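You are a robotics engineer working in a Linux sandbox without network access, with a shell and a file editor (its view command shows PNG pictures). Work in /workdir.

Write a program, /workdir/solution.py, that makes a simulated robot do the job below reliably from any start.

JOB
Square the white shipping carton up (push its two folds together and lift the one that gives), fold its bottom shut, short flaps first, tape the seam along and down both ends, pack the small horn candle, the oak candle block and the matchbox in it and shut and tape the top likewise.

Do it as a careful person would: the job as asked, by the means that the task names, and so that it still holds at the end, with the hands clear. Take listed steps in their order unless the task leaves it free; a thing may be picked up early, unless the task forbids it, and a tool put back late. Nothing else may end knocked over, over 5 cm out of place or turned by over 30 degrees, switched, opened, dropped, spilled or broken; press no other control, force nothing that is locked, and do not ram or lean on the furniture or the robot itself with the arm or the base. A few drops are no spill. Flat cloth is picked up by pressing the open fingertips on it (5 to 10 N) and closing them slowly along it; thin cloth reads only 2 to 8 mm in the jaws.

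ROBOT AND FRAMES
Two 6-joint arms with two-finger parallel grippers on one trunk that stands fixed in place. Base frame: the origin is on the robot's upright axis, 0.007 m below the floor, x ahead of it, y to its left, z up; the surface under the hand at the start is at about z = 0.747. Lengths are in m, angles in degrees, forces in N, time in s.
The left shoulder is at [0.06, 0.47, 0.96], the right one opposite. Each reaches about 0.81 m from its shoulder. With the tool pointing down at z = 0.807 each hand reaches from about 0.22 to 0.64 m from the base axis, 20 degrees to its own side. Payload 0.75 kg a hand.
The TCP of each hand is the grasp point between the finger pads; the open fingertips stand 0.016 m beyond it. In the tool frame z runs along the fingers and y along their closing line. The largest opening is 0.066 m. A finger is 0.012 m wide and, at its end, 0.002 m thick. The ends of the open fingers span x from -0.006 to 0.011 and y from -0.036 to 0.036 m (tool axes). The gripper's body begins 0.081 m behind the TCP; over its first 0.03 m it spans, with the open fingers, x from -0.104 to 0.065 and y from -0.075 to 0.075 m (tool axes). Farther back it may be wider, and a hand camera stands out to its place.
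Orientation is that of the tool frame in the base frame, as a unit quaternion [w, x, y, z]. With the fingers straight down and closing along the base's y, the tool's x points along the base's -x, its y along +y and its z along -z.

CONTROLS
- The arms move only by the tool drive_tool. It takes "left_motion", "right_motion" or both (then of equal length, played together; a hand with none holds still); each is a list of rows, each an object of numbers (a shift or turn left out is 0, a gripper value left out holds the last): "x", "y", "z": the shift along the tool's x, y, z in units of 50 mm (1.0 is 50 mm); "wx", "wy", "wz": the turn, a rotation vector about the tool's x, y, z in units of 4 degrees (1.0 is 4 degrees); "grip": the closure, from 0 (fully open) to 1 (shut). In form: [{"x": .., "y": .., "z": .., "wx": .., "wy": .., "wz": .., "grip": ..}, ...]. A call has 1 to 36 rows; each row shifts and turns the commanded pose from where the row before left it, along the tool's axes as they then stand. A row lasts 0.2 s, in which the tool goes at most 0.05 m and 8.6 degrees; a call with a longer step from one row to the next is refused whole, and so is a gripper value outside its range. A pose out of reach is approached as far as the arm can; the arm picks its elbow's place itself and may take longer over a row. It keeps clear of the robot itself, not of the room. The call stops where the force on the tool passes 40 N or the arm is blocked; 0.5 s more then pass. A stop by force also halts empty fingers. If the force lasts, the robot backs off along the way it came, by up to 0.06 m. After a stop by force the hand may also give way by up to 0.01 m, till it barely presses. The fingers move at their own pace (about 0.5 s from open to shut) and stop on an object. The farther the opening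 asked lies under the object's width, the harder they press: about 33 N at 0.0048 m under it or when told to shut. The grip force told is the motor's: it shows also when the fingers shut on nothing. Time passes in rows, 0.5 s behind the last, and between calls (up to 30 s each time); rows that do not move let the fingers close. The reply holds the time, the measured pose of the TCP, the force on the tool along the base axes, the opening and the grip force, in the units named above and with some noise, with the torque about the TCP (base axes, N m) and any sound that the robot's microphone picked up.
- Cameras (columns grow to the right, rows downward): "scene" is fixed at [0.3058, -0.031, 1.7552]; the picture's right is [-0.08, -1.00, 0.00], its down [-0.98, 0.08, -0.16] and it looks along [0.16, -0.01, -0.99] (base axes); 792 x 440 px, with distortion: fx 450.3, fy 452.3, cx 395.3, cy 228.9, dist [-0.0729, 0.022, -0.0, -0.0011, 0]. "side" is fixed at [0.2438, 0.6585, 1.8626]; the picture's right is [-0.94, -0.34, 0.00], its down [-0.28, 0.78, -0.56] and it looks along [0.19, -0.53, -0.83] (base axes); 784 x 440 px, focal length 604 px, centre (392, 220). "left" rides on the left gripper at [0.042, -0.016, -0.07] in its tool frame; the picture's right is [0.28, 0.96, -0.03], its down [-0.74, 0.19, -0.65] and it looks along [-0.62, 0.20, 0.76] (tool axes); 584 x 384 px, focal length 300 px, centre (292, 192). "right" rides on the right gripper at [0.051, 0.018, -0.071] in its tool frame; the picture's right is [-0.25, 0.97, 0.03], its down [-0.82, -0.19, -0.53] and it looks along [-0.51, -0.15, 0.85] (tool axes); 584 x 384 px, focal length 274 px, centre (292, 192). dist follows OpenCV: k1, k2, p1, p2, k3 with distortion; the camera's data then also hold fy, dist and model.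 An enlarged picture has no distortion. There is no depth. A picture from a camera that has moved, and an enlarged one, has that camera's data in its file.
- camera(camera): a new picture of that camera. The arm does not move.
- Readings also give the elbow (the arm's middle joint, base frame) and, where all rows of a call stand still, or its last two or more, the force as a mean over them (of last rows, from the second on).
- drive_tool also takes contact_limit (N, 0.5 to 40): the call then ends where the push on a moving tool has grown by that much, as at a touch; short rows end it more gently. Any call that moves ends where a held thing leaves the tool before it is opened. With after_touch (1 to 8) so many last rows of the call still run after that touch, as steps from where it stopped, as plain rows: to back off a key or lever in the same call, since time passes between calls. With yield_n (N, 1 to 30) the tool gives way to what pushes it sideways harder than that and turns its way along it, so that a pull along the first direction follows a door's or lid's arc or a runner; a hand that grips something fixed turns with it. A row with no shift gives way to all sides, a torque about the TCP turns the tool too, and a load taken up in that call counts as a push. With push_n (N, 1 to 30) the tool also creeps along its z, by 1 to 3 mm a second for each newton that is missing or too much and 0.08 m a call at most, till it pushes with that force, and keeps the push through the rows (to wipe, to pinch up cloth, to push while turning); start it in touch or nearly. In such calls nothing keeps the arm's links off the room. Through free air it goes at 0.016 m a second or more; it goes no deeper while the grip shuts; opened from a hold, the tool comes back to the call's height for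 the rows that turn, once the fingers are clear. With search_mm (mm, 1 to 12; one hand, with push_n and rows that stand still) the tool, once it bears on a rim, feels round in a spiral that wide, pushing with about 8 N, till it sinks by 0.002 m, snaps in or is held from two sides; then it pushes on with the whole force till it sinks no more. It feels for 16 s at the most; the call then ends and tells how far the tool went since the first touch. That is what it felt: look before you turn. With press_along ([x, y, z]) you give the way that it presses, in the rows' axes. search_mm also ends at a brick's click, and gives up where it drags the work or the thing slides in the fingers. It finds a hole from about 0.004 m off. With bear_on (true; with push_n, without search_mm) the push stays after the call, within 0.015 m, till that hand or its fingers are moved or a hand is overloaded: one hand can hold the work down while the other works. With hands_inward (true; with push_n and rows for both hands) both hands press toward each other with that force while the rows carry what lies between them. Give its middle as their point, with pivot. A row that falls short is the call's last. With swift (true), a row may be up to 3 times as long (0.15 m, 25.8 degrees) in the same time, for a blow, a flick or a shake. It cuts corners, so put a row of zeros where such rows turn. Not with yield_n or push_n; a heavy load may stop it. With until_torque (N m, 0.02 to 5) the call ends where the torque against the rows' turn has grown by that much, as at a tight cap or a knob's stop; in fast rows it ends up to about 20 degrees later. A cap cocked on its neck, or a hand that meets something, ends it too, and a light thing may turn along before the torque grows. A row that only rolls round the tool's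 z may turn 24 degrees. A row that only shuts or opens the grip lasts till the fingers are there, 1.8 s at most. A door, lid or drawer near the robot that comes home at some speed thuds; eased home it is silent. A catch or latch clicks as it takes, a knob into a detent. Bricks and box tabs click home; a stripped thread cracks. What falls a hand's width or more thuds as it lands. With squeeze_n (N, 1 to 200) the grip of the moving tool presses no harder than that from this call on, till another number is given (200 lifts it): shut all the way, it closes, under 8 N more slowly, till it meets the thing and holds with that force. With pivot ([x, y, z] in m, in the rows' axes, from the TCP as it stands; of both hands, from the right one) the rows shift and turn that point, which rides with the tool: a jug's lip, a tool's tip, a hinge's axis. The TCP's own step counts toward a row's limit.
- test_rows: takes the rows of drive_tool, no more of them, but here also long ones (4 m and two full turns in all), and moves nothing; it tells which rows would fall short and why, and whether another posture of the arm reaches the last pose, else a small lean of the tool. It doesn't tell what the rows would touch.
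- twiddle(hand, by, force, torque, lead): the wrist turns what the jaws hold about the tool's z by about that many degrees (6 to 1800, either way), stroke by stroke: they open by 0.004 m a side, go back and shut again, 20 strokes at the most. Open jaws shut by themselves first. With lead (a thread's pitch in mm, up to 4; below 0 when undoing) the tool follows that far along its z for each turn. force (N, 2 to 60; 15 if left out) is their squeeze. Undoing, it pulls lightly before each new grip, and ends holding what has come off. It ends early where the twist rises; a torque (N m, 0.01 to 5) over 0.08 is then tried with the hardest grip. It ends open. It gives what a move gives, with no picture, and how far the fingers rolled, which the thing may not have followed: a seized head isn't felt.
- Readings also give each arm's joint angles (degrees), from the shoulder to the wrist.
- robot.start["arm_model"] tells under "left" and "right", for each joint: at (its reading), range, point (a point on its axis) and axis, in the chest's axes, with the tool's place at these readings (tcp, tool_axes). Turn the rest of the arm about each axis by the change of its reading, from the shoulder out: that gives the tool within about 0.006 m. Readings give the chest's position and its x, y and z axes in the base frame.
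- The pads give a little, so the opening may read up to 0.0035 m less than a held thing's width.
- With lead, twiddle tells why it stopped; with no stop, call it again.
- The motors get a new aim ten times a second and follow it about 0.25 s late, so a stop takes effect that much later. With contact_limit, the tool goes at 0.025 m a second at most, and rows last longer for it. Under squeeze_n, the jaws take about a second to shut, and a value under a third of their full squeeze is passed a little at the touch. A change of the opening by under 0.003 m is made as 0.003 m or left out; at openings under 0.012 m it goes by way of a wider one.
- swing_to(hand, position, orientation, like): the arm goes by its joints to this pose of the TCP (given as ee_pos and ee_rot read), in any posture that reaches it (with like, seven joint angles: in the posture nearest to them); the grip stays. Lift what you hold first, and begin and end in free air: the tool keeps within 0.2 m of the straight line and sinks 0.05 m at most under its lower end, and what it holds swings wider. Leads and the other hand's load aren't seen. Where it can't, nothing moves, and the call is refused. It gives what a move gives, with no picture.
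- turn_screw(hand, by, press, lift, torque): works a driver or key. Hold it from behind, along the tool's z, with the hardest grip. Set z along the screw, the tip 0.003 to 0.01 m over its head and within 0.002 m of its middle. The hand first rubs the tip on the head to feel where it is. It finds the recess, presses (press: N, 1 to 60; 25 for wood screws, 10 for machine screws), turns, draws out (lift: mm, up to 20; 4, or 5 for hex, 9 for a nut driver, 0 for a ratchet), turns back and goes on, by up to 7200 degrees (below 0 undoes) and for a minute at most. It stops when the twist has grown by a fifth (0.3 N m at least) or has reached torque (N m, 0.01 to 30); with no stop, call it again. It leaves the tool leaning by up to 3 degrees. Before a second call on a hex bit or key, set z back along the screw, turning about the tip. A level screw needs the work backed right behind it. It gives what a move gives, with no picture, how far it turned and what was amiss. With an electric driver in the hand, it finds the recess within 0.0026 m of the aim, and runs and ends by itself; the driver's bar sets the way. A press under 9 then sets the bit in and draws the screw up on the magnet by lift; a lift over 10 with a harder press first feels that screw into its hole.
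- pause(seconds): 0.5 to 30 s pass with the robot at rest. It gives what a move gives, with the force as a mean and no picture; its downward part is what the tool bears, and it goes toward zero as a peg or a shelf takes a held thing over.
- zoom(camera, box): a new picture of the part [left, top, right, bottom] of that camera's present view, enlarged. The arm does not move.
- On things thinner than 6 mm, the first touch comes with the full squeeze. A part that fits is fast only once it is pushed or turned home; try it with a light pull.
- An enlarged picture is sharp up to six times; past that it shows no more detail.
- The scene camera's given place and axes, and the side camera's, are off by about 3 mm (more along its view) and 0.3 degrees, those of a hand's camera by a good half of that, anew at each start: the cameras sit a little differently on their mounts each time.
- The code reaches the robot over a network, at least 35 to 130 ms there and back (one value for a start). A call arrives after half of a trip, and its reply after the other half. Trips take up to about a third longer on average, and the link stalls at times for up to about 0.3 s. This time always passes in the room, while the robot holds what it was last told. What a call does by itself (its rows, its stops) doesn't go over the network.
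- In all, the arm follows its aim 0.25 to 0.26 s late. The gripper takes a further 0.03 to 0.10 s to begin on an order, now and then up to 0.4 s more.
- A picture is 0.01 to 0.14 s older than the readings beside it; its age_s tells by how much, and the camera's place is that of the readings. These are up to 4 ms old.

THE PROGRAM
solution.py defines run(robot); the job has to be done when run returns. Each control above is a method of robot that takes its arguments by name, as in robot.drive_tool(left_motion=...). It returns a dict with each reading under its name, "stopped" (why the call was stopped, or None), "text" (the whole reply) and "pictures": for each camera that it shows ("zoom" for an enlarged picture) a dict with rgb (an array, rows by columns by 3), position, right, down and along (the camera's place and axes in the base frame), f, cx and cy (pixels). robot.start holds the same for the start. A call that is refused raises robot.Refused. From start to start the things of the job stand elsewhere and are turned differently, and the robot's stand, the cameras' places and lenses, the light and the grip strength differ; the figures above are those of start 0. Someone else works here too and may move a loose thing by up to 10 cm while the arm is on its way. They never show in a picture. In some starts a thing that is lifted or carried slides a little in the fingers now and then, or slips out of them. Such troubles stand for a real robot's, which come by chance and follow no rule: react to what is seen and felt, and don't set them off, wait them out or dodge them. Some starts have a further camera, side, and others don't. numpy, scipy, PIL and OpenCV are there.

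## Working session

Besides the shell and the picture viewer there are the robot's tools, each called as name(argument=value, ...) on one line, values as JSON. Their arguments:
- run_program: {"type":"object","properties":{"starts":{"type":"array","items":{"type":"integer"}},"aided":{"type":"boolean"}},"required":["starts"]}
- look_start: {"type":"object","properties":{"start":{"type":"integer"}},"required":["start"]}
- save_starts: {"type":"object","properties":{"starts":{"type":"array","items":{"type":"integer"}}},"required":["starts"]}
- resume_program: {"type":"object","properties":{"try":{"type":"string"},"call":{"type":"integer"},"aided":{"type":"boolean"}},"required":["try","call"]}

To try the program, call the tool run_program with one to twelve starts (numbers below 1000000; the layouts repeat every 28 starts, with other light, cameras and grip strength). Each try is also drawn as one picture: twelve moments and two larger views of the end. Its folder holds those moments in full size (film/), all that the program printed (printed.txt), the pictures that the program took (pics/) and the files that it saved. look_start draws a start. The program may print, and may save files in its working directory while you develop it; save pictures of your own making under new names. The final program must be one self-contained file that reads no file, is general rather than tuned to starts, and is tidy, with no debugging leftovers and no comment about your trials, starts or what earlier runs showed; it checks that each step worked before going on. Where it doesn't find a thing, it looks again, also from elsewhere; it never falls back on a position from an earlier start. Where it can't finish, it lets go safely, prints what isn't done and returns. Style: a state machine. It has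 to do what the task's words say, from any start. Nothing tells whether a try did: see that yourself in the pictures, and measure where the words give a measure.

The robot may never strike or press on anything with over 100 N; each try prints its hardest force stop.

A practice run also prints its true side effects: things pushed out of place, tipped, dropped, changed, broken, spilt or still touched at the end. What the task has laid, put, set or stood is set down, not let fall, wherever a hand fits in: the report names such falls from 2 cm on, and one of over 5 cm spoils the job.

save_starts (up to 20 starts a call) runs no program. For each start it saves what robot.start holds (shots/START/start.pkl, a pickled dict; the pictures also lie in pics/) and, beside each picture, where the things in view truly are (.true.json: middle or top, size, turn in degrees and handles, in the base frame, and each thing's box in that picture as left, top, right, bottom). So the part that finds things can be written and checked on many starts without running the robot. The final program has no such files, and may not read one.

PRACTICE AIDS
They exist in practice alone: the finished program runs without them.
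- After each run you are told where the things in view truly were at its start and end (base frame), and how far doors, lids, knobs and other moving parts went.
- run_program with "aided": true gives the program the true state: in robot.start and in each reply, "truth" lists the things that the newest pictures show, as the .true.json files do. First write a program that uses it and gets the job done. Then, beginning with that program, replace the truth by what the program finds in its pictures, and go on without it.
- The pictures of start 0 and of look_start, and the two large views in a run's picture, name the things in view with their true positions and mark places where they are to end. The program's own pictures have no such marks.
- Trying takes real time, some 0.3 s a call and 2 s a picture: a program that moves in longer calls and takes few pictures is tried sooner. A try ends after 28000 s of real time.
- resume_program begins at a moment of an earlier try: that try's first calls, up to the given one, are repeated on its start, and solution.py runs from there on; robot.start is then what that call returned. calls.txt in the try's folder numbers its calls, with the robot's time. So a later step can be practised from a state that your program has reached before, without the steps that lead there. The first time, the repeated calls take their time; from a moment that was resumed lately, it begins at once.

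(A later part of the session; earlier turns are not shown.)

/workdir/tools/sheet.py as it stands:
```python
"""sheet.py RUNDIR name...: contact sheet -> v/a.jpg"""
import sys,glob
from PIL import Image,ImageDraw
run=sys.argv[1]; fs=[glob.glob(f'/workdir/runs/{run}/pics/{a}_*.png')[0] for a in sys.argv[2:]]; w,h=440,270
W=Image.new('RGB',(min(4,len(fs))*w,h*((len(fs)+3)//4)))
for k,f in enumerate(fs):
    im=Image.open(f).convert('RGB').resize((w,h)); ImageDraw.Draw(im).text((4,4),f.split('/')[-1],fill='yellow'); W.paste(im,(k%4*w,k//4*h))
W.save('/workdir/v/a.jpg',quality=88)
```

View /workdir/v/a.jpg

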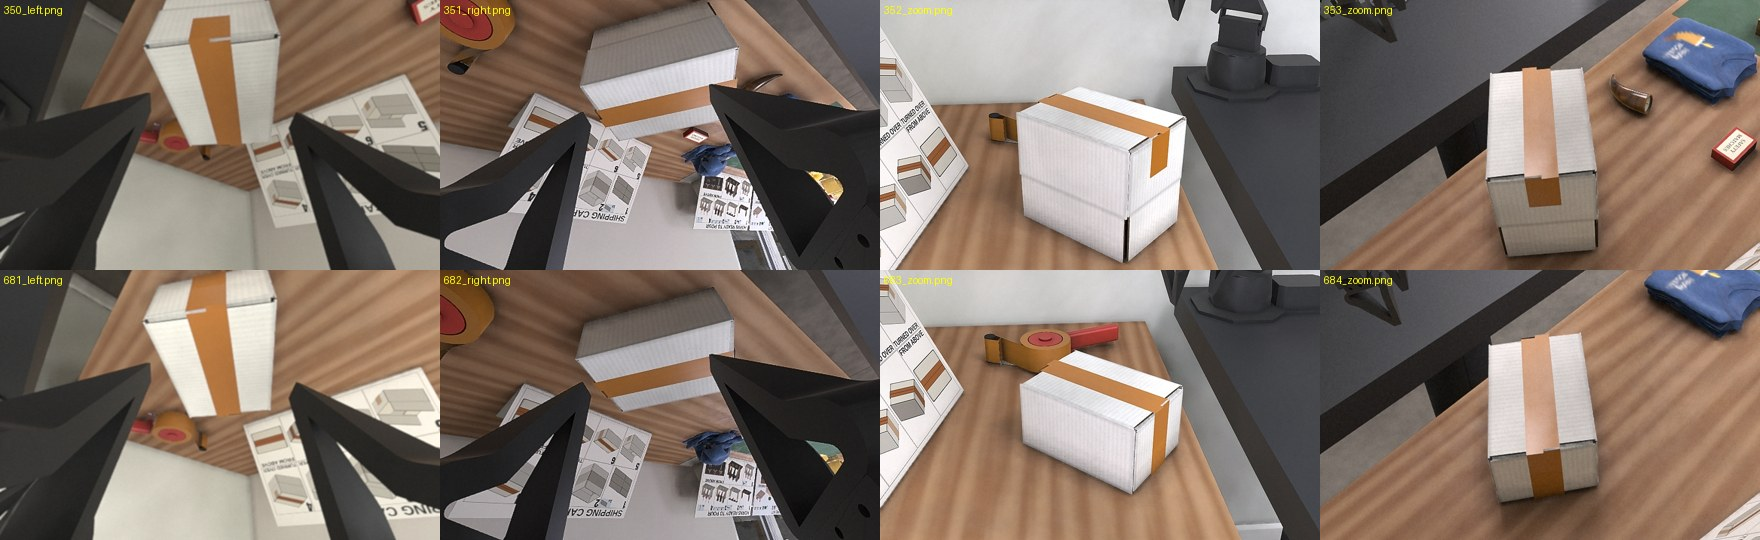

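run_program(starts=[356,357,358,359,360,361,362])

```text
start 356: the program ran to its end; ended at 1177 s after 679 calls; force stops 0; side effects: none; picture: runs/098_start356/film.png
truly, at the start (base frame, m): white shipping carton middle [0.408, -0.061, 0.732], turned -98.0 degrees; small horn candle middle [0.331, 0.153, 0.745], turned 111.0 degrees; white shipping carton inside top [0.364, -0.055, 0.809], turned -98.0 degrees; oak candle block middle [0.475, 0.133, 0.749], turned -149.0 degrees; matchbox middle [0.614, 0.172, 0.741], turned -145.0 degrees; folded blue t-shirt middle [0.403, 0.336, 0.761], turned -94.0 degrees; white shipping carton front bottom flap middle [0.32, -0.048, 0.732], turned to 0.0 degrees (shut 90.0, open 0.0); white shipping carton left bottom flap middle [0.329, -0.014, 0.739], turned to 0.0 degrees (shut 90.0, open 0.0); white shipping carton back bottom flap middle [0.299, -0.197, 0.741], turned to 0.0 degrees (shut 90.0, open 0.0); white shipping carton left wall middle [0.413, -0.026, 0.739], turned to 2.0 degrees (shut 90.0, open 0.0); white shipping carton back wall middle [0.387, -0.21, 0.741], turned to 178.0 degrees (shut 90.0, open 0.0); folded blue t-shirt middle [0.413, 0.34, 0.74], turned -96.0 degrees; white shipping carton right bottom flap middle [0.298, -0.232, 0.735], turned to -0.0 degrees (shut 90.0, open 0.0); white shipping carton front top flap middle [0.496, -0.074, 0.732], turned to 0.0 degrees (shut 90.0, open 0.0); white shipping carton left top flap middle [0.497, -0.039, 0.739], turned to 0.0 degrees (shut 90.0, open 0.0); white shipping carton back top flap middle [0.475, -0.222, 0.741], turned to 0.0 degrees (shut 90.0, open 0.0)
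truly, at the end (base frame, m): white shipping carton middle [0.453, -0.031, 0.783], turned -40.0 degrees; small horn candle middle [0.371, -0.093, 0.752], turned 44.0 degrees; white shipping carton inside top [0.404, -0.09, 0.738], turned -40.0 degrees; oak candle block middle [0.418, -0.06, 0.755], turned 143.0 degrees; matchbox middle [0.48, -0.098, 0.749], turned 139.0 degrees; red tape gun middle [0.368, -0.431, 0.759], turned -38.0 degrees; folded blue t-shirt middle [0.403, 0.336, 0.761], turned -94.0 degrees; folded blue t-shirt middle [0.413, 0.34, 0.74], turned -96.0 degrees; white shipping carton right top flap middle [0.462, -0.138, 0.829], turned to 90.0 degrees (shut 90.0, open 0.0); white shipping carton back top flap middle [0.382, -0.121, 0.833], turned to 90.3 degrees (shut 90.0, open 0.0); white shipping carton back wall middle [0.357, -0.151, 0.783], turned to 91.2 degrees (shut 90.0, open 0.0); white shipping carton right wall middle [0.491, -0.162, 0.783], turned to 88.8 degrees (shut 90.0, open 0.0); blue t-shirt middle [0.678, 0.303, 0.762], its own corners (two of the hem, then the upper outer ends) [[0.757, 0.301, 0.732], [0.684, 0.298, 0.732], [0.637, 0.405, 0.731], [0.726, 0.222, 0.731]], the middle of its top edge [0.596, 0.332, 0.735], 20% lying open; white shipping carton front top flap middle [0.429, -0.06, 0.833], turned to 90.3 degrees (shut 90.0, open 0.0); white shipping carton back bottom flap middle [0.382, -0.121, 0.732], turned to 90.0 degrees (shut 90.0, open 0.0); white shipping carton left top flap middle [0.349, -0.043, 0.829], turned to 90.0 degrees (shut 90.0, open 0.0)
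truly, parts that move: white shipping carton front bottom flap turns from 90 (shut) to 0 (open) degrees: 0 at the start, 0 to 90.3 on the way, 90 at the end; white shipping carton left bottom flap turns from 90 (shut) to 0 (open) degrees: 0 at the start, -0.5 to 149 on the way, 89.7 at the end; white shipping carton back bottom flap turns from 90 (shut) to 0 (open) degrees: 0 at the start, -7.5 to 90.3 on the way, 90 at the end; white shipping carton left wall turns from 90 (shut) to 0 (open) degrees: 2 at the start, 2 to 135 on the way, 88.8 at the end; white shipping carton back wall turns from 90 (shut) to 0 (open) degrees: 178 at the start, 45 to 178 on the way, 91.2 at the end; white shipping carton right bottom flap turns from 90 (shut) to 0 (open) degrees: -0 at the start, -0.9 to 148.6 on the way, 89.7 at the end; white shipping carton front top flap turns from 90 (shut) to 0 (open) degrees: 0 at the start, -41.1 to 90.3 on the way, 90.3 at the end; white shipping carton left top flap turns from 90 (shut) to 0 (open) degrees: 0 at the start, -43.6 to 139.7 on the way, 90 at the end
The carton is packed, shut and taped.

start 357: the program ran to its end; ended at 1310 s after 749 calls; force stops 0; side effects: none; picture: runs/098_start357/film.png
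truly, at the start (base frame, m): white shipping carton middle [0.42, -0.103, 0.745], turned -71.0 degrees; small horn candle middle [0.335, 0.105, 0.758], turned 115.0 degrees; white shipping carton inside top [0.378, -0.117, 0.822], turned -71.0 degrees; oak candle block middle [0.469, 0.07, 0.761], turned -8.0 degrees; matchbox middle [0.579, 0.126, 0.755], turned -175.0 degrees; folded blue t-shirt middle [0.394, 0.293, 0.774], turned -90.0 degrees; white shipping carton left bottom flap middle [0.328, -0.097, 0.751], turned to 0.0 degrees (shut 90.0, open 0.0); white shipping carton front bottom flap middle [0.336, -0.131, 0.745], turned to 0.0 degrees (shut 90.0, open 0.0); folded blue t-shirt middle [0.404, 0.297, 0.753], turned -92.0 degrees; white shipping carton back bottom flap middle [0.384, -0.273, 0.754], turned to 0.0 degrees (shut 90.0, open 0.0); white shipping carton left wall middle [0.409, -0.07, 0.751], turned to 2.0 degrees (shut 90.0, open 0.0); white shipping carton back wall middle [0.468, -0.245, 0.754], turned to 178.0 degrees (shut 90.0, open 0.0); white shipping carton left top flap middle [0.489, -0.042, 0.751], turned to 0.0 degrees (shut 90.0, open 0.0); white shipping carton front top flap middle [0.504, -0.074, 0.745], turned to 0.0 degrees (shut 90.0, open 0.0); white shipping carton back top flap middle [0.552, -0.216, 0.754], turned to 0.0 degrees (shut 90.0, open 0.0); blue t-shirt middle [0.67, 0.278, 0.775], its own corners (two of the hem, then the upper outer ends) [[0.75, 0.281, 0.745], [0.677, 0.274, 0.745], [0.623, 0.378, 0.744], [0.724, 0.2, 0.744]], the middle of its top edge [0.587, 0.302, 0.748], 20% lying open
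truly, at the end (base frame, m): white shipping carton middle [0.458, -0.026, 0.796], turned -39.0 degrees; small horn candle middle [0.377, -0.08, 0.763], turned 46.0 degrees; white shipping carton inside top [0.409, -0.085, 0.751], turned -39.0 degrees; oak candle block middle [0.428, -0.052, 0.767], turned -38.0 degrees; matchbox middle [0.485, -0.093, 0.762], turned 140.0 degrees; folded blue t-shirt middle [0.394, 0.293, 0.774], turned -90.0 degrees; folded blue t-shirt middle [0.404, 0.297, 0.753], turned -92.0 degrees; red tape gun middle [0.504, -0.493, 0.772], turned -45.0 degrees; white shipping carton right top flap middle [0.467, -0.134, 0.842], turned to 90.3 degrees (shut 90.0, open 0.0); white shipping carton back top flap middle [0.388, -0.118, 0.846], turned to 90.3 degrees (shut 90.0, open 0.0); white shipping carton back wall middle [0.364, -0.147, 0.796], turned to 91.8 degrees (shut 90.0, open 0.0); white shipping carton right wall middle [0.497, -0.157, 0.796], turned to 88.2 degrees (shut 90.0, open 0.0); blue t-shirt middle [0.67, 0.278, 0.773], its own corners (two of the hem, then the upper outer ends) [[0.75, 0.281, 0.745], [0.677, 0.274, 0.745], [0.623, 0.377, 0.744], [0.724, 0.2, 0.744]], the middle of its top edge [0.587, 0.302, 0.748], 20% lying open; white shipping carton front top flap middle [0.433, -0.055, 0.846], turned to 90.3 degrees (shut 90.0, open 0.0); white shipping carton back bottom flap middle [0.388, -0.118, 0.745], turned to 90.0 degrees (shut 90.0, open 0.0); white shipping carton left top flap middle [0.354, -0.039, 0.842], turned to 90.0 degrees (shut 90.0, open 0.0)
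truly, parts that move: white shipping carton left bottom flap turns from 90 (shut) to 0 (open) degrees: 0 at the start, -3.2 to 148.8 on the way, 89.7 at the end; white shipping carton front bottom flap turns from 90 (shut) to 0 (open) degrees: 0 at the start, -2.6 to 90.3 on the way, 90 at the end; white shipping carton back bottom flap turns from 90 (shut) to 0 (open) degrees: 0 at the start, -6.9 to 90.3 on the way, 90 at the end; white shipping carton left wall turns from 90 (shut) to 0 (open) degrees: 2 at the start, 2 to 135 on the way, 88.2 at the end; white shipping carton back wall turns from 90 (shut) to 0 (open) degrees: 178 at the start, 45 to 178 on the way, 91.8 at the end; white shipping carton left top flap turns from 90 (shut) to 0 (open) degrees: 0 at the start, -41.5 to 136.6 on the way, 90 at the end; white shipping carton front top flap turns from 90 (shut) to 0 (open) degrees: 0 at the start, -38.7 to 90.4 on the way, 90.3 at the end; white shipping carton back top flap turns from 90 (shut) to 0 (open) degrees: 0 at the start, -39.9 to 90.3 on the way, 90.3 at the end
The carton is packed, shut and taped.

start 358: the program ran to its end; ended at 1156 s after 651 calls; force stops 0; side effects: none; picture: runs/098_start358/film.png
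truly, at the start (base frame, m): white shipping carton middle [0.486, 0.02, 0.747], turned -120.0 degrees; small horn candle middle [0.35, 0.227, 0.759], turned 104.0 degrees; white shipping carton inside top [0.447, 0.042, 0.823], turned -120.0 degrees; oak candle block middle [0.514, 0.277, 0.763], turned -171.0 degrees; matchbox middle [0.651, 0.234, 0.756], turned 69.0 degrees; white shipping carton back bottom flap middle [0.335, -0.066, 0.756], turned to 0.0 degrees (shut 90.0, open 0.0); white shipping carton right bottom flap middle [0.321, -0.099, 0.749], turned to -0.0 degrees (shut 90.0, open 0.0); white shipping carton back wall middle [0.412, -0.11, 0.756], turned to 178.0 degrees (shut 90.0, open 0.0); folded blue t-shirt middle [0.407, 0.411, 0.776], turned -88.0 degrees; folded blue t-shirt middle [0.417, 0.415, 0.755], turned -90.0 degrees; white shipping carton back top flap middle [0.489, -0.154, 0.756], turned to 0.0 degrees (shut 90.0, open 0.0); white shipping carton front bottom flap middle [0.409, 0.064, 0.747], turned to 0.0 degrees (shut 90.0, open 0.0); white shipping carton left bottom flap middle [0.43, 0.093, 0.753], turned to 0.0 degrees (shut 90.0, open 0.0); white shipping carton left wall middle [0.504, 0.051, 0.753], turned to 2.0 degrees (shut 90.0, open 0.0); white shipping carton front top flap middle [0.564, -0.024, 0.747], turned to 0.0 degrees (shut 90.0, open 0.0); white shipping carton left top flap middle [0.577, 0.009, 0.753], turned to 0.0 degrees (shut 90.0, open 0.0)
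truly, at the end (base frame, m): white shipping carton middle [0.452, -0.027, 0.797], turned -40.0 degrees; small horn candle middle [0.368, -0.084, 0.764], turned 47.0 degrees; white shipping carton inside top [0.402, -0.085, 0.753], turned -40.0 degrees; oak candle block middle [0.414, -0.051, 0.768], turned 51.0 degrees; matchbox middle [0.476, -0.097, 0.763], turned -39.0 degrees; folded blue t-shirt middle [0.407, 0.411, 0.776], turned -88.0 degrees; red tape gun middle [0.428, -0.364, 0.774], turned 22.0 degrees; folded blue t-shirt middle [0.417, 0.415, 0.755], turned -90.0 degrees; white shipping carton right top flap middle [0.46, -0.136, 0.844], turned to 90.2 degrees (shut 90.0, open 0.0); white shipping carton back top flap middle [0.382, -0.119, 0.848], turned to 90.3 degrees (shut 90.0, open 0.0); white shipping carton right wall middle [0.49, -0.16, 0.797], turned to 87.4 degrees (shut 90.0, open 0.0); white shipping carton back wall middle [0.357, -0.148, 0.797], turned to 92.6 degrees (shut 90.0, open 0.0); blue t-shirt middle [0.684, 0.406, 0.777], its own corners (two of the hem, then the upper outer ends) [[0.763, 0.412, 0.746], [0.691, 0.402, 0.746], [0.633, 0.504, 0.746], [0.74, 0.33, 0.746]], the middle of its top edge [0.6, 0.427, 0.75], 20% lying open; white shipping carton front top flap middle [0.427, -0.056, 0.848], turned to 90.3 degrees (shut 90.0, open 0.0); white shipping carton back bottom flap middle [0.382, -0.119, 0.747], turned to 90.0 degrees (shut 90.0, open 0.0); white shipping carton left top flap middle [0.35, -0.038, 0.844], turned to 90.3 degrees (shut 90.0, open 0.0)
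truly, parts that move: white shipping carton back bottom flap turns from 90 (shut) to 0 (open) degrees: 0 at the start, -7.4 to 90.3 on the way, 90 at the end; white shipping carton right bottom flap turns from 90 (shut) to 0 (open) degrees: -0 at the start, -0.3 to 148.6 on the way, 89.7 at the end; white shipping carton back wall turns from 90 (shut) to 0 (open) degrees: 178 at the start, 45 to 178 on the way, 92.6 at the end; white shipping carton back top flap turns from 90 (shut) to 0 (open) degrees: 0 at the start, -42.5 to 90.3 on the way, 90.3 at the end; white shipping carton front bottom flap turns from 90 (shut) to 0 (open) degrees: 0 at the start, 0 to 90.3 on the way, 90 at the end; white shipping carton left bottom flap turns from 90 (shut) to 0 (open) degrees: 0 at the start, -0.6 to 148.8 on the way, 89.7 at the end; white shipping carton left wall turns from 90 (shut) to 0 (open) degrees: 2 at the start, 2 to 135 on the way, 87.4 at the end; white shipping carton front top flap turns from 90 (shut) to 0 (open) degrees: 0 at the start, -42.4 to 90.4 on the way, 90.3 at the end
The carton is packed, shut and taped.

start 359: the program ran to its end; ended at 1146 s after 670 calls; force stops 0; side effects: none; picture: runs/098_start359/film.png
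truly, at the start (base frame, m): white shipping carton middle [0.47, -0.087, 0.751], turned -69.0 degrees; small horn candle middle [0.418, 0.156, 0.764], turned 107.0 degrees; white shipping carton inside top [0.428, -0.103, 0.827], turned -69.0 degrees; oak candle block middle [0.552, 0.164, 0.768], turned -91.0 degrees; matchbox middle [0.684, 0.154, 0.76], turned 35.0 degrees; white shipping carton back bottom flap middle [0.44, -0.259, 0.76], turned to 0.0 degrees (shut 90.0, open 0.0); white shipping carton front bottom flap middle [0.387, -0.119, 0.751], turned to 0.0 degrees (shut 90.0, open 0.0); white shipping carton left bottom flap middle [0.378, -0.084, 0.757], turned to 0.0 degrees (shut 90.0, open 0.0); white shipping carton back wall middle [0.523, -0.228, 0.76], turned to 178.0 degrees (shut 90.0, open 0.0); white shipping carton left wall middle [0.457, -0.054, 0.757], turned to 2.0 degrees (shut 90.0, open 0.0); white shipping carton back top flap middle [0.606, -0.196, 0.76], turned to 0.0 degrees (shut 90.0, open 0.0); white shipping carton front top flap middle [0.553, -0.056, 0.751], turned to 0.0 degrees (shut 90.0, open 0.0); white shipping carton left top flap middle [0.537, -0.024, 0.757], turned to 0.0 degrees (shut 90.0, open 0.0); white shipping carton right top flap middle [0.615, -0.23, 0.753], turned to -0.0 degrees (shut 90.0, open 0.0); red tape gun middle [0.534, -0.453, 0.778], turned -11.0 degrees; folded blue t-shirt middle [0.486, 0.347, 0.78], turned -90.0 degrees
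truly, at the end (base frame, m): white shipping carton middle [0.449, -0.026, 0.801], turned -40.0 degrees; small horn candle middle [0.363, -0.089, 0.776], turned 52.0 degrees; white shipping carton inside top [0.399, -0.085, 0.757], turned -40.0 degrees; oak candle block middle [0.411, -0.053, 0.773], turned 141.0 degrees; matchbox middle [0.473, -0.098, 0.767], turned -40.0 degrees; folded blue t-shirt middle [0.486, 0.347, 0.78], turned -90.0 degrees; folded blue t-shirt middle [0.496, 0.35, 0.759], turned -93.0 degrees; red tape gun middle [0.535, -0.46, 0.778], turned -17.0 degrees; white shipping carton right top flap middle [0.457, -0.136, 0.848], turned to 90.2 degrees (shut 90.0, open 0.0); white shipping carton back top flap middle [0.379, -0.119, 0.852], turned to 90.3 degrees (shut 90.0, open 0.0); white shipping carton right wall middle [0.487, -0.159, 0.801], turned to 87.4 degrees (shut 90.0, open 0.0); white shipping carton back wall middle [0.355, -0.148, 0.801], turned to 92.6 degrees (shut 90.0, open 0.0); white shipping carton front top flap middle [0.424, -0.056, 0.852], turned to 90.3 degrees (shut 90.0, open 0.0); white shipping carton back bottom flap middle [0.379, -0.119, 0.751], turned to 90.0 degrees (shut 90.0, open 0.0); white shipping carton left top flap middle [0.347, -0.038, 0.848], turned to 90.3 degrees (shut 90.0, open 0.0); blue t-shirt middle [0.763, 0.33, 0.781], its own corners (two of the hem, then the upper outer ends) [[0.842, 0.332, 0.75], [0.769, 0.326, 0.75], [0.716, 0.43, 0.75], [0.815, 0.252, 0.75]], the middle of its top edge [0.68, 0.354, 0.754], 20% lying open
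truly, parts that move: white shipping carton back bottom flap turns from 90 (shut) to 0 (open) degrees: 0 at the start, -7 to 90.3 on the way, 90 at the end; white shipping carton front bottom flap turns from 90 (shut) to 0 (open) degrees: 0 at the start, -4.4 to 90.3 on the way, 90 at the end; white shipping carton left bottom flap turns from 90 (shut) to 0 (open) degrees: 0 at the start, -5.6 to 148.3 on the way, 89.7 at the end; white shipping carton back wall turns from 90 (shut) to 0 (open) degrees: 178 at the start, 45 to 178 on the way, 92.6 at the end; white shipping carton left wall turns from 90 (shut) to 0 (open) degrees: 2 at the start, 2 to 135 on the way, 87.4 at the end; white shipping carton back top flap turns from 90 (shut) to 0 (open) degrees: 0 at the start, -41.9 to 90.3 on the way, 90.3 at the end; white shipping carton front top flap turns from 90 (shut) to 0 (open) degrees: 0 at the start, -41.6 to 90.3 on the way, 90.3 at the end; white shipping carton left top flap turns from 90 (shut) to 0 (open) degrees: 0 at the start, -43.3 to 148.5 on the way, 90.3 at the end
The carton is packed, shut and taped.

start 360: the program ran to its end; ended at 1195 s after 665 calls; force stops 0; side effects: none; picture: runs/098_start360/film.png
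truly, at the start (base frame, m): white shipping carton middle [0.414, -0.097, 0.75], turned -93.0 degrees; small horn candle middle [0.376, 0.108, 0.763], turned 106.0 degrees; white shipping carton inside top [0.37, -0.095, 0.827], turned -93.0 degrees; oak candle block middle [0.568, 0.101, 0.766], turned -91.0 degrees; matchbox middle [0.583, 0.007, 0.76], turned -83.0 degrees; folded blue t-shirt middle [0.425, 0.295, 0.78], turned -86.0 degrees; white shipping carton left bottom flap middle [0.331, -0.058, 0.757], turned to 0.0 degrees (shut 90.0, open 0.0); folded blue t-shirt middle [0.435, 0.299, 0.759], turned -89.0 degrees; white shipping carton back bottom flap middle [0.319, -0.243, 0.759], turned to 0.0 degrees (shut 90.0, open 0.0); white shipping carton left wall middle [0.416, -0.062, 0.757], turned to 2.0 degrees (shut 90.0, open 0.0); white shipping carton right bottom flap middle [0.321, -0.278, 0.753], turned to -0.0 degrees (shut 90.0, open 0.0); white shipping carton back wall middle [0.408, -0.247, 0.759], turned to 178.0 degrees (shut 90.0, open 0.0); white shipping carton front bottom flap middle [0.326, -0.093, 0.75], turned to 0.0 degrees (shut 90.0, open 0.0); white shipping carton right wall middle [0.406, -0.282, 0.753], turned to 2.0 degrees (shut 90.0, open 0.0); white shipping carton left top flap middle [0.501, -0.066, 0.757], turned to 0.0 degrees (shut 90.0, open 0.0); white shipping carton back top flap middle [0.497, -0.251, 0.759], turned to 0.0 degrees (shut 90.0, open 0.0)
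truly, at the end (base frame, m): white shipping carton middle [0.455, -0.026, 0.801], turned -40.0 degrees; small horn candle middle [0.374, -0.089, 0.77], turned 44.0 degrees; white shipping carton inside top [0.406, -0.085, 0.756], turned -40.0 degrees; oak candle block middle [0.422, -0.051, 0.772], turned -127.0 degrees; matchbox middle [0.479, -0.096, 0.767], turned -40.0 degrees; folded blue t-shirt middle [0.425, 0.295, 0.78], turned -86.0 degrees; folded blue t-shirt middle [0.435, 0.299, 0.759], turned -89.0 degrees; red tape gun middle [0.575, -0.51, 0.778], turned 47.0 degrees; white shipping carton right top flap middle [0.464, -0.135, 0.847], turned to 91.1 degrees (shut 90.0, open 0.0); white shipping carton back top flap middle [0.386, -0.118, 0.851], turned to 90.3 degrees (shut 90.0, open 0.0); white shipping carton back wall middle [0.361, -0.148, 0.801], turned to 92.6 degrees (shut 90.0, open 0.0); white shipping carton right wall middle [0.494, -0.159, 0.801], turned to 87.4 degrees (shut 90.0, open 0.0); white shipping carton right bottom flap middle [0.464, -0.135, 0.754], turned to 89.7 degrees (shut 90.0, open 0.0); white shipping carton front top flap middle [0.43, -0.055, 0.851], turned to 90.3 degrees (shut 90.0, open 0.0); white shipping carton back bottom flap middle [0.386, -0.118, 0.75], turned to 90.0 degrees (shut 90.0, open 0.0); blue t-shirt middle [0.703, 0.296, 0.78], its own corners (two of the hem, then the upper outer ends) [[0.782, 0.304, 0.75], [0.71, 0.293, 0.75], [0.65, 0.393, 0.75], [0.76, 0.222, 0.75]], the middle of its top edge [0.618, 0.315, 0.754], 20% lying open
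truly, parts that move: white shipping carton left bottom flap turns from 90 (shut) to 0 (open) degrees: 0 at the start, -0.8 to 148.8 on the way, 89.7 at the end; white shipping carton back bottom flap turns from 90 (shut) to 0 (open) degrees: 0 at the start, -7.3 to 90.3 on the way, 90 at the end; white shipping carton left wall turns from 90 (shut) to 0 (open) degrees: 2 at the start, 2 to 135 on the way, 87.4 at the end; white shipping carton right bottom flap turns from 90 (shut) to 0 (open) degrees: -0 at the start, -0.3 to 148.4 on the way, 89.7 at the end; white shipping carton back wall turns from 90 (shut) to 0 (open) degrees: 178 at the start, 45 to 178 on the way, 92.6 at the end; white shipping carton front bottom flap turns from 90 (shut) to 0 (open) degrees: 0 at the start, -1.3 to 90.3 on the way, 90 at the end; white shipping carton right wall turns from 90 (shut) to 0 (open) degrees: 2 at the start, 2 to 135 on the way, 87.4 at the end; white shipping carton left top flap turns from 90 (shut) to 0 (open) degrees: 0 at the start, -43.7 to 148.9 on the way, 90.4 at the end
The carton is packed, shut and taped.

start 361: the program ran to its end; ended at 1682 s after 960 calls; force stops 0; side effects: none; picture: runs/098_start361/film.png
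truly, at the start (base frame, m): white shipping carton middle [0.455, -0.055, 0.741], turned -80.0 degrees; small horn candle middle [0.368, 0.165, 0.752], turned 113.0 degrees; white shipping carton inside top [0.411, -0.063, 0.818], turned -80.0 degrees; oak candle block middle [0.626, 0.224, 0.758], turned 49.0 degrees; matchbox middle [0.522, 0.116, 0.751], turned 35.0 degrees; white shipping carton back bottom flap middle [0.395, -0.218, 0.75], turned to 0.0 degrees (shut 90.0, open 0.0); white shipping carton back wall middle [0.482, -0.202, 0.75], turned to 178.0 degrees (shut 90.0, open 0.0); white shipping carton front bottom flap middle [0.368, -0.071, 0.741], turned to 0.0 degrees (shut 90.0, open 0.0); white shipping carton left bottom flap middle [0.365, -0.035, 0.748], turned to 0.0 degrees (shut 90.0, open 0.0); white shipping carton left wall middle [0.449, -0.02, 0.748], turned to 2.0 degrees (shut 90.0, open 0.0); white shipping carton back top flap middle [0.57, -0.186, 0.75], turned to 0.0 degrees (shut 90.0, open 0.0); white shipping carton right top flap middle [0.572, -0.221, 0.744], turned to -0.0 degrees (shut 90.0, open 0.0); folded blue t-shirt middle [0.424, 0.389, 0.771], turned -86.0 degrees; white shipping carton front top flap middle [0.543, -0.039, 0.741], turned to 0.0 degrees (shut 90.0, open 0.0); white shipping carton left top flap middle [0.533, -0.005, 0.748], turned to 0.0 degrees (shut 90.0, open 0.0); red tape gun middle [0.502, -0.403, 0.768], turned 10.0 degrees
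truly, at the end (base frame, m): white shipping carton middle [0.459, -0.049, 0.792], turned -40.0 degrees; small horn candle middle [0.377, -0.112, 0.763], turned 51.0 degrees; white shipping carton inside top [0.41, -0.108, 0.747], turned -40.0 degrees; oak candle block middle [0.425, -0.075, 0.763], turned 51.0 degrees; matchbox middle [0.479, -0.118, 0.758], turned -40.0 degrees; folded blue t-shirt middle [0.424, 0.389, 0.771], turned -86.0 degrees; folded blue t-shirt middle [0.434, 0.394, 0.749], turned -88.0 degrees; red tape gun middle [0.509, -0.394, 0.768], turned 18.0 degrees; white shipping carton right top flap middle [0.468, -0.159, 0.839], turned to 90.1 degrees (shut 90.0, open 0.0); white shipping carton back top flap middle [0.39, -0.142, 0.842], turned to 90.3 degrees (shut 90.0, open 0.0); white shipping carton back wall middle [0.365, -0.171, 0.792], turned to 92.6 degrees (shut 90.0, open 0.0); white shipping carton right wall middle [0.498, -0.182, 0.792], turned to 87.4 degrees (shut 90.0, open 0.0); white shipping carton front top flap middle [0.435, -0.078, 0.842], turned to 90.3 degrees (shut 90.0, open 0.0); white shipping carton back bottom flap middle [0.39, -0.142, 0.741], turned to 90.0 degrees (shut 90.0, open 0.0); blue t-shirt middle [0.701, 0.394, 0.771], its own corners (two of the hem, then the upper outer ends) [[0.78, 0.403, 0.741], [0.708, 0.391, 0.741], [0.647, 0.49, 0.741], [0.76, 0.32, 0.741]], the middle of its top edge [0.616, 0.412, 0.744], 20% lying open; white shipping carton left top flap middle [0.357, -0.061, 0.838], turned to 90.6 degrees (shut 90.0, open 0.0)
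truly, parts that move: white shipping carton back bottom flap turns from 90 (shut) to 0 (open) degrees: 0 at the start, -7.6 to 90.3 on the way, 90 at the end; white shipping carton back wall turns from 90 (shut) to 0 (open) degrees: 178 at the start, 45 to 178 on the way, 92.6 at the end; white shipping carton front bottom flap turns from 90 (shut) to 0 (open) degrees: 0 at the start, -0.3 to 90.3 on the way, 90 at the end; white shipping carton left bottom flap turns from 90 (shut) to 0 (open) degrees: 0 at the start, -0.9 to 147.8 on the way, 89.7 at the end; white shipping carton left wall turns from 90 (shut) to 0 (open) degrees: 2 at the start, 2 to 135 on the way, 87.4 at the end; white shipping carton back top flap turns from 90 (shut) to 0 (open) degrees: 0 at the start, -39.3 to 90.3 on the way, 90.3 at the end; white shipping carton right top flap turns from 90 (shut) to 0 (open) degrees: -0 at the start, -41.2 to 148.4 on the way, 90.1 at the end; white shipping carton front top flap turns from 90 (shut) to 0 (open) degrees: 0 at the start, -39 to 90.3 on the way, 90.3 at the end
tape: the tape does not take
tape: the tape does not take
tape: the tape does not take
The carton is packed, shut and taped.

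start 362: the program ran to its end; ended at 1187 s after 687 calls; force stops 0; side effects: none; picture: runs/098_start362/film.png
truly, at the start (base frame, m): white shipping carton middle [0.403, -0.142, 0.735], turned -89.0 degrees; small horn candle middle [0.382, 0.113, 0.747], turned 100.0 degrees; white shipping carton inside top [0.358, -0.143, 0.811], turned -89.0 degrees; oak candle block middle [0.593, 0.138, 0.75], turned 23.0 degrees; matchbox middle [0.498, 0.051, 0.744], turned 152.0 degrees; white shipping carton back wall middle [0.406, -0.292, 0.744], turned to 178.0 degrees (shut 90.0, open 0.0); white shipping carton back bottom flap middle [0.317, -0.293, 0.744], turned to 0.0 degrees (shut 90.0, open 0.0); white shipping carton front bottom flap middle [0.314, -0.143, 0.735], turned to 0.0 degrees (shut 90.0, open 0.0); white shipping carton left wall middle [0.402, -0.107, 0.741], turned to 2.0 degrees (shut 90.0, open 0.0); white shipping carton left bottom flap middle [0.318, -0.108, 0.741], turned to 0.0 degrees (shut 90.0, open 0.0); white shipping carton back top flap middle [0.495, -0.29, 0.744], turned to 0.0 degrees (shut 90.0, open 0.0); white shipping carton front top flap middle [0.492, -0.14, 0.735], turned to 0.0 degrees (shut 90.0, open 0.0); white shipping carton left top flap middle [0.487, -0.105, 0.741], turned to 0.0 degrees (shut 90.0, open 0.0); red tape gun middle [0.472, -0.463, 0.762], turned -6.0 degrees; folded blue t-shirt middle [0.377, 0.294, 0.764], turned -87.0 degrees; folded blue t-shirt middle [0.387, 0.298, 0.743], turned -90.0 degrees
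truly, at the end (base frame, m): white shipping carton middle [0.451, -0.028, 0.785], turned -40.0 degrees; small horn candle middle [0.374, -0.09, 0.754], turned 39.0 degrees; white shipping carton inside top [0.402, -0.087, 0.741], turned -40.0 degrees; oak candle block middle [0.415, -0.049, 0.755], turned -39.0 degrees; matchbox middle [0.473, -0.095, 0.751], turned 140.0 degrees; folded blue t-shirt middle [0.377, 0.294, 0.764], turned -87.0 degrees; red tape gun middle [0.471, -0.466, 0.762], turned -10.0 degrees; folded blue t-shirt middle [0.387, 0.298, 0.743], turned -90.0 degrees; white shipping carton right top flap middle [0.459, -0.138, 0.832], turned to 90.4 degrees (shut 90.0, open 0.0); white shipping carton back top flap middle [0.382, -0.121, 0.836], turned to 90.3 degrees (shut 90.0, open 0.0); white shipping carton back wall middle [0.357, -0.15, 0.785], turned to 92.6 degrees (shut 90.0, open 0.0); white shipping carton right wall middle [0.489, -0.161, 0.785], turned to 87.4 degrees (shut 90.0, open 0.0); blue t-shirt middle [0.654, 0.291, 0.765], its own corners (two of the hem, then the upper outer ends) [[0.733, 0.297, 0.734], [0.661, 0.287, 0.734], [0.602, 0.388, 0.734], [0.71, 0.215, 0.734]], the middle of its top edge [0.57, 0.311, 0.738], 20% lying open; white shipping carton front top flap middle [0.426, -0.057, 0.836], turned to 90.3 degrees (shut 90.0, open 0.0); white shipping carton back bottom flap middle [0.382, -0.121, 0.735], turned to 90.0 degrees (shut 90.0, open 0.0); white shipping carton left top flap middle [0.349, -0.04, 0.832], turned to 90.2 degrees (shut 90.0, open 0.0)
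truly, parts that move: white shipping carton back wall turns from 90 (shut) to 0 (open) degrees: 178 at the start, 45 to 178 on the way, 92.6 at the end; white shipping carton back bottom flap turns from 90 (shut) to 0 (open) degrees: 0 at the start, -7.5 to 90.3 on the way, 90 at the end; white shipping carton front bottom flap turns from 90 (shut) to 0 (open) degrees: 0 at the start, -1.2 to 90.3 on the way, 90 at the end; white shipping carton left wall turns from 90 (shut) to 0 (open) degrees: 2 at the start, 2 to 135 on the way, 87.4 at the end; white shipping carton left bottom flap turns from 90 (shut) to 0 (open) degrees: 0 at the start, -0.7 to 146.8 on the way, 89.7 at the end; white shipping carton back top flap turns from 90 (shut) to 0 (open) degrees: 0 at the start, -40.5 to 90.3 on the way, 90.3 at the end; white shipping carton front top flap turns from 90 (shut) to 0 (open) degrees: 0 at the start, -41.4 to 90.3 on the way, 90.3 at the end; white shipping carton left top flap turns from 90 (shut) to 0 (open) degrees: 0 at the start, -42.9 to 148.6 on the way, 90.2 at the end
The carton is packed, shut and taped.
```

```bash
cd /workdir && cmp solution.py exp/bak097/solution.py && echo same && python3 tools/tapes2.py 098 && ls runs | tail -8
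```

```text
same
097_start355
098_start356
098_start357
098_start358
098_start359
098_start360
098_start361
098_start362
```

View /workdir/v/a.jpg

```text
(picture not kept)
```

```bash
cd /workdir && cat runs/098_start361/printed.txt
```

```text
tape: the tape does not take
tape: the tape does not take
tape: the tape does not take
The carton is packed, shut and taped.
```

```bash
cd /workdir && python3 tools/sheet.py 098_start361 360 366 706 782 859 939 1011 1017 && cp v/a.jpg v/b.jpg; head -c 600 runs/098_start357/calls.txt; echo; grep -il -E "thud|slip|left the tool" runs/09[78]_*/calls.txt; ls runs/098_start357; ls runs/098_start357/pics | grep png | sort -n | awk -F_ '$1>420 && $1<680' | tr '\n' ' ' | sed 's/.png//g'
```

```text
1 0.8 s swing_to
2 1.6 s swing_to
3 5.8 s drive_tool
4 6.9 s pause
5 6.9 s camera
6 9.5 s drive_tool
7 10.6 s pause
8 10.7 s camera
9 12.5 s drive_tool
10 13.5 s pause
11 13.5 s camera
12 15.1 s drive_tool
13 16.2 s pause
14 16.2 s camera
15 19.0 s drive_tool
16 20.0 s pause
17 20.1 s camera
18 25.4 s drive_tool
19 26.4 s pause
20 26.4 s camera
21 32.8 s drive_tool
22 33.9 s pause
23 33.9 s camera
24 37.7 s drive_tool
25 38.8 s pause
26 38.8 s camera
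27 44.2 s drive_tool
28 45.2 s pause
29 45.3 s camera
30 47.8 s drive_tool
31 48.9 s pause
32 48.9 s camera
33 49.0 s camera
34 49.0 s camera
35 
calls.txt
film
film.png
pics
printed.txt
solution.py
421_right 422_left 423_zoom 424_zoom 428_left 429_right 430_zoom 431_zoom 444_left 445_right 446_zoom 447_zoom 454_right 455_zoom 456_zoom 469_right 470_left 471_zoom 472_zoom 477_left 478_right 479_zoom 480_zoom 493_right 494_left 495_zoom 496_zoom 499_left 500_zoom 504_left 505_zoom 514_right 515_zoom 516_zoom 526_left 527_zoom 530_left 531_zoom 538_right 539_zoom 540_zoom 552_left 553_zoom 557_left 558_zoom 567_right 568_zoom 569_zoom 581_left 582_right 583_zoom 584_zoom 588_left 589_right 590_zoom 591_zoom 602_right 603_left 604_zoom 605_zoom 611_right 612_zoom 613_zoom 625_right 626_left 627_zoom 628_zoom 633_left 634_right 635_zoom 636_zoom 645_right 646_left 647_zoom 648_zoom 652_right 653_zoom 654_zoom 665_right 666_left 667_zoom 668_zoom 672_left 673_right 674_zoom 675_zoom 
```

View /workdir/v/b.jpg

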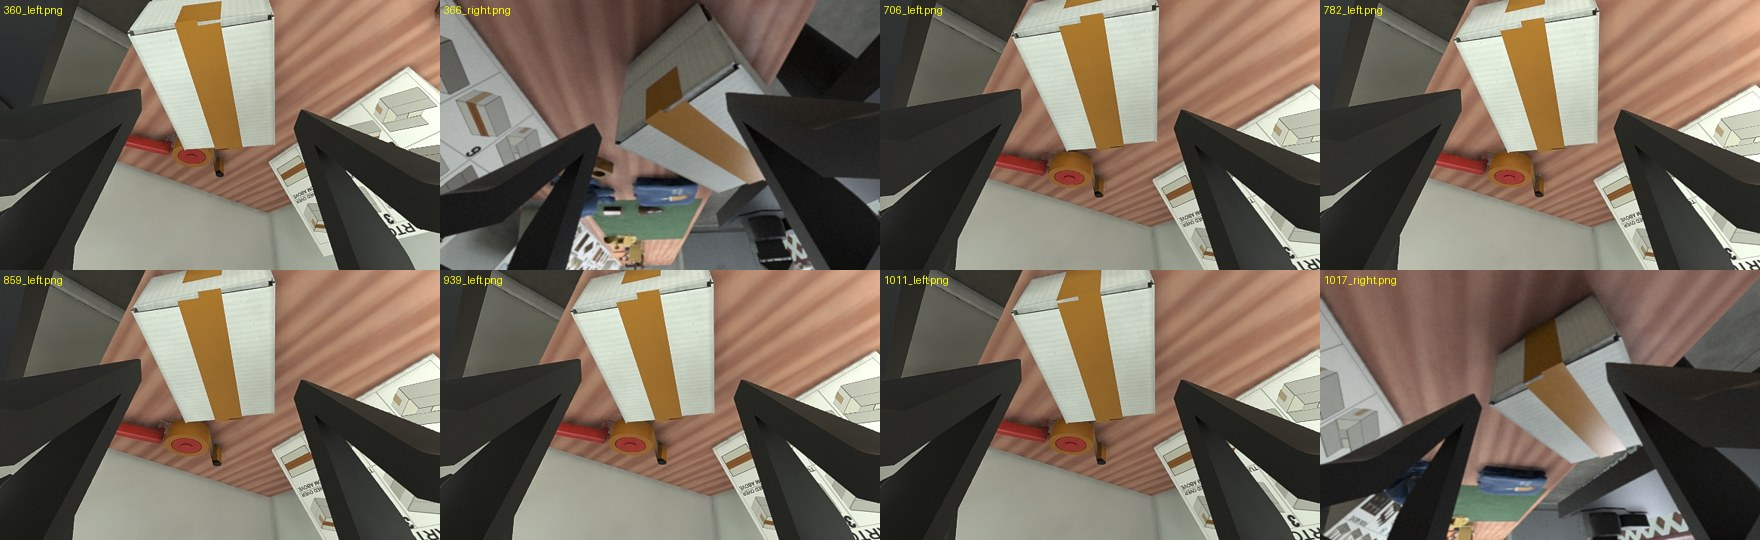

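```bash
cd /workdir && sed -n 596,729p src/60_job.py; sed -n 182,204p src/50_watch.py
```

```text
            return self.flare
        return self.pack

    # -- taping

    def take_gun(self):
        from_wall = max(0, bearing(self.things[Gun].R[:, 0]) - 42)
        turns = sorted((0, 5, -5, 10, -10), key=lambda turned: abs(turned + from_wall))
        self.pick(self.right, Gun, turns, [Gun.lean])

    def rolling(self, x, z, tilt, force=ZERO):
        """The way point with the roller so many mm beyond and above the lid's middle, and the gun so tilted."""
        u, grip = self.carton.lengthwise(X), self.right.grip
        gun = frame(cross(u, Z), x=-Z * cos(tilt) - u * sin(tilt))
        return placed(self.carton.lid + (u * x + Z * z) / 1000, gun @ grip.R.T, 0, force, grip.at(Gun.roller + Z * 29))

    def stroke(self, bends, push, via, *track):
        """The roller comes by way of `via`, is pressed on, rolls along the track and is lifted."""
        side = 0 if track[0][1] > 0 else np.sign(track[0][0])
        force = -push * (side * self.carton.lengthwise(X) if side else Z)
        off = vec(13 * side, 0 if side else 12, 0)
        return [self.rolling(*via)._replace(bends=bends), self.rolling(*track[0] + off), self.rolling(*track[0]),
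                *(self.rolling(*point, force) for point in track), self.rolling(*track[-1] + off)]

    def outward_run(self, steep, tilt):
        """To and fro on the far wall and the far part of the seam.

        The squarer the gun stands on a wall, the less it pries the jaws open.
        """
        wall = [(126, -depth, steep - depth / 5.5) for depth in (26, 54, 8)]
        seam = [(x, 12, tilt + (x - 35) / 17) for x in (102, 62, 93, 35)]
        return {self.right: self.stroke(DOWN, 6.8, (150, 60, steep - 20), *wall)
                + self.stroke(DOWN, 14, (132, 24, steep - 15), *seam)}

    def homeward_run(self, steep, tilt):
        """Along the rest of the seam as hard as the grip bears, to and fro on the near wall, and off over the blade."""
        first = 24 if self.tries(self.tape) % 2 else 40
        wall = [(-126, -depth, max(-82, steep - (57 - depth) / 3.5)) for depth in (first, 57, 7)]
        seam = (55, 12, tilt), (-110, 12, tilt + 12)
        return {self.right: self.stroke(UP, min(14, self.right.squeeze / 2), (50, 32, tilt), *seam)
                + self.stroke(UP, 6.8, (-140, 24, steep + 20), *wall)
                + [self.rolling(-165, 0, -50), self.rolling(-160, 70, -45), self.rolling(-120, 110, -45)]}

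    def pressing_run(self, along, across, opening, aside, lean):
        """The left hand holds the lid down."""
        u = self.carton.lengthwise(X)
        point = self.carton.lid + u * along + cross(Z, u) * across
        way = placed(point, leaning(heading(bearing(u) - aside), lean), opening, at=HEEL)
        return {self.left: [backed(way, 0, Z * 0.08), backed(way, 0, Z * 0.035),
                            backed(way, 0, Z * 0.015)._replace(force=-Z * 12), way._replace(force=-Z * 20)]}

    def lay(self, *strokes):
        """Rolls each stroke, again and harder till the tape is heard to come off the roll."""
        arm = self.right
        for stroke in strokes:
            self.move({arm: stroke[:2]}, 0.08)
            self.settle(arm)
            for effort in min(self.tries(self.tape) - 1, 2) + vec(0, 1.5, 3):
                harder = 1 + effort * (arm.squeeze - 15) / 120
                self.move({arm: [way._replace(force=way.force * harder) for way in stroke[1:]]}, 0.04)
                self.check_grip(arm)
                if 'rip' in self.heard:
                    break
            else:
                raise Trouble('the tape does not take')

    def tape(self):
        """Lays one strip over the carton from the far wall to the near one."""
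        left, right = self.arms
        if self.astray(ASLANT) > 0.028:
            self.bring(ASLANT)
        self.take_gun()
        outward = self.choose(self.outward_run, [range(63, 28, -4), (0, -6, 6, 12)])[1]
        self.reach({right: [self.rolling(70, 100, 25)] + self.outward_run(*outward)[right]})
        self.see_gun(right)
        self.descend(self.approach(self.pressing_run, [-0.04], [0], [OPEN], (12, 22, 0, 30), (42, 34, 50)), 0.04)
        left.busy = True
        self.carton = self.carton.folded(range(4), 90)
        run = self.outward_run(*outward)[right]
        self.lay(run[:7], run[7:])

        steps = ZERO, Z * 0.025, Z * 0.04 - self.carton.lengthwise(X) * 0.03
        self.move({left: [left.shifted(step) for step in steps]}, 0.05)
        runs = self.easiest(self.pressing_run, [-0.02], [0.056], [0.03], (90, 78, 66, 55), (55, 65))
        self.reach(runs)
        self.move(runs, 0.06)
        run = self.easiest(self.homeward_run, range(-80, -54, 2), range(-14, -34, -3))[right]
        self.wring(right, run)
        self.lay(run[:6], run[6:-3])
        self.move({right: run[-3:]}, 0.08)

        self.move({left: [left.shifted(), backed(left.way, 0.05, Z * 0.04)]})
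        left.busy = False
        self.put_back(right)
        self.review()
        return self.judge()

    def tidy(self):
        """Puts the gun back if it has slipped from the hand."""
        if Gun in self.strays and np.abs(self.things[Gun].balls - self.homes[Gun].balls).max() > 0.03:
            self.take_gun()
            self.put_back(self.right)
        return self.finish

    def finish(self):
        for arm in self.arms:
            self.retire(arm)
        print('The carton is packed, shut and taped.')

    def give_up(self):
        """Lets go safely and tells what is not done."""
        with suppress(Trouble, self.robot.Refused):
            self.let_go()
        for arm in self.arms:
            with suppress(Trouble, self.robot.Refused):
                self.retire(arm)
        steps = ([('shutting and taping the bottom', BOTTOM in self.taped)]
                 + [('packing the ' + kind.name, kind in self.packed) for kind in GOODS]
                 + [('shutting and taping the top', TOP in self.taped)])
        print('Not done:', ', '.join(step for step, done in steps if not done) or 'tidying up')


def run(robot):
    job = Job(robot)
    state = job.take_stock
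    while state:
        job.attempts[job.attempt(state)] += 1
        if job.tries(state) > ATTEMPTS.get(state.__name__, USUAL_ATTEMPTS):
            state = job.give_up
        try:
            state = state()
        except (Trouble, robot.Refused, ValueError) as trouble:
            print('%s: %s' % (state.__name__, trouble))
            state = job.recover
    def see_tape(self, depth):
        """Tells whether tape runs along the seam of the carton, just seen shut, and so far down both its ends."""
        u, lid = self.carton.lengthwise(X), self.carton.lid
        views = list(self.sighting)
        for arm, end in ((self.right, u), (self.left, -u)):
            wall = self.carton.facing(end, SHORT)
            tab = level(wall.hinge + wall.out * BOARD / 2) + Z * (lid[2] - (depth + 0.011) / 2)
            line = tab, -Z * (depth - 0.011) / 2, cross(Z, wall.out)

            def faces_tab(q):
                p, R = arm.true_pose(q)
                return unit(p + R @ self.mounts[arm][0] - tab) @ wall.out > 0.42

            for q in itertools.islice(filter(faces_tab, self.viewpoints(arm, tab, 0.22, 0)), 0, 9, 3):
                if tape_votes(views, *line).all():
                    break
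                self.travel(arm, q, OPEN)
                views += self.hand_views(arm)
            votes = tape_votes(views, *line)
            if votes.min() < 0 or np.mean(votes > 0) < 0.6:
                return False
        return tape_votes(views, lid, u * 0.099, cross(Z, u)).min() >= 0
```

```bash
cd /workdir && ls runs/098_start357/pics | grep png | sort -n | awk -F_ '$1>376 && $1<425' | tr '\n' ' ' | sed 's/.png//g'; python3 tools/sheet.py 098_start357 423 446 471 495 583 604 612 627 647 653 667 799
```

```text
377_left 378_right 379_zoom 380_zoom 384_right 390_right 391_left 392_zoom 393_zoom 421_right 422_left 423_zoom 424_zoom 
```

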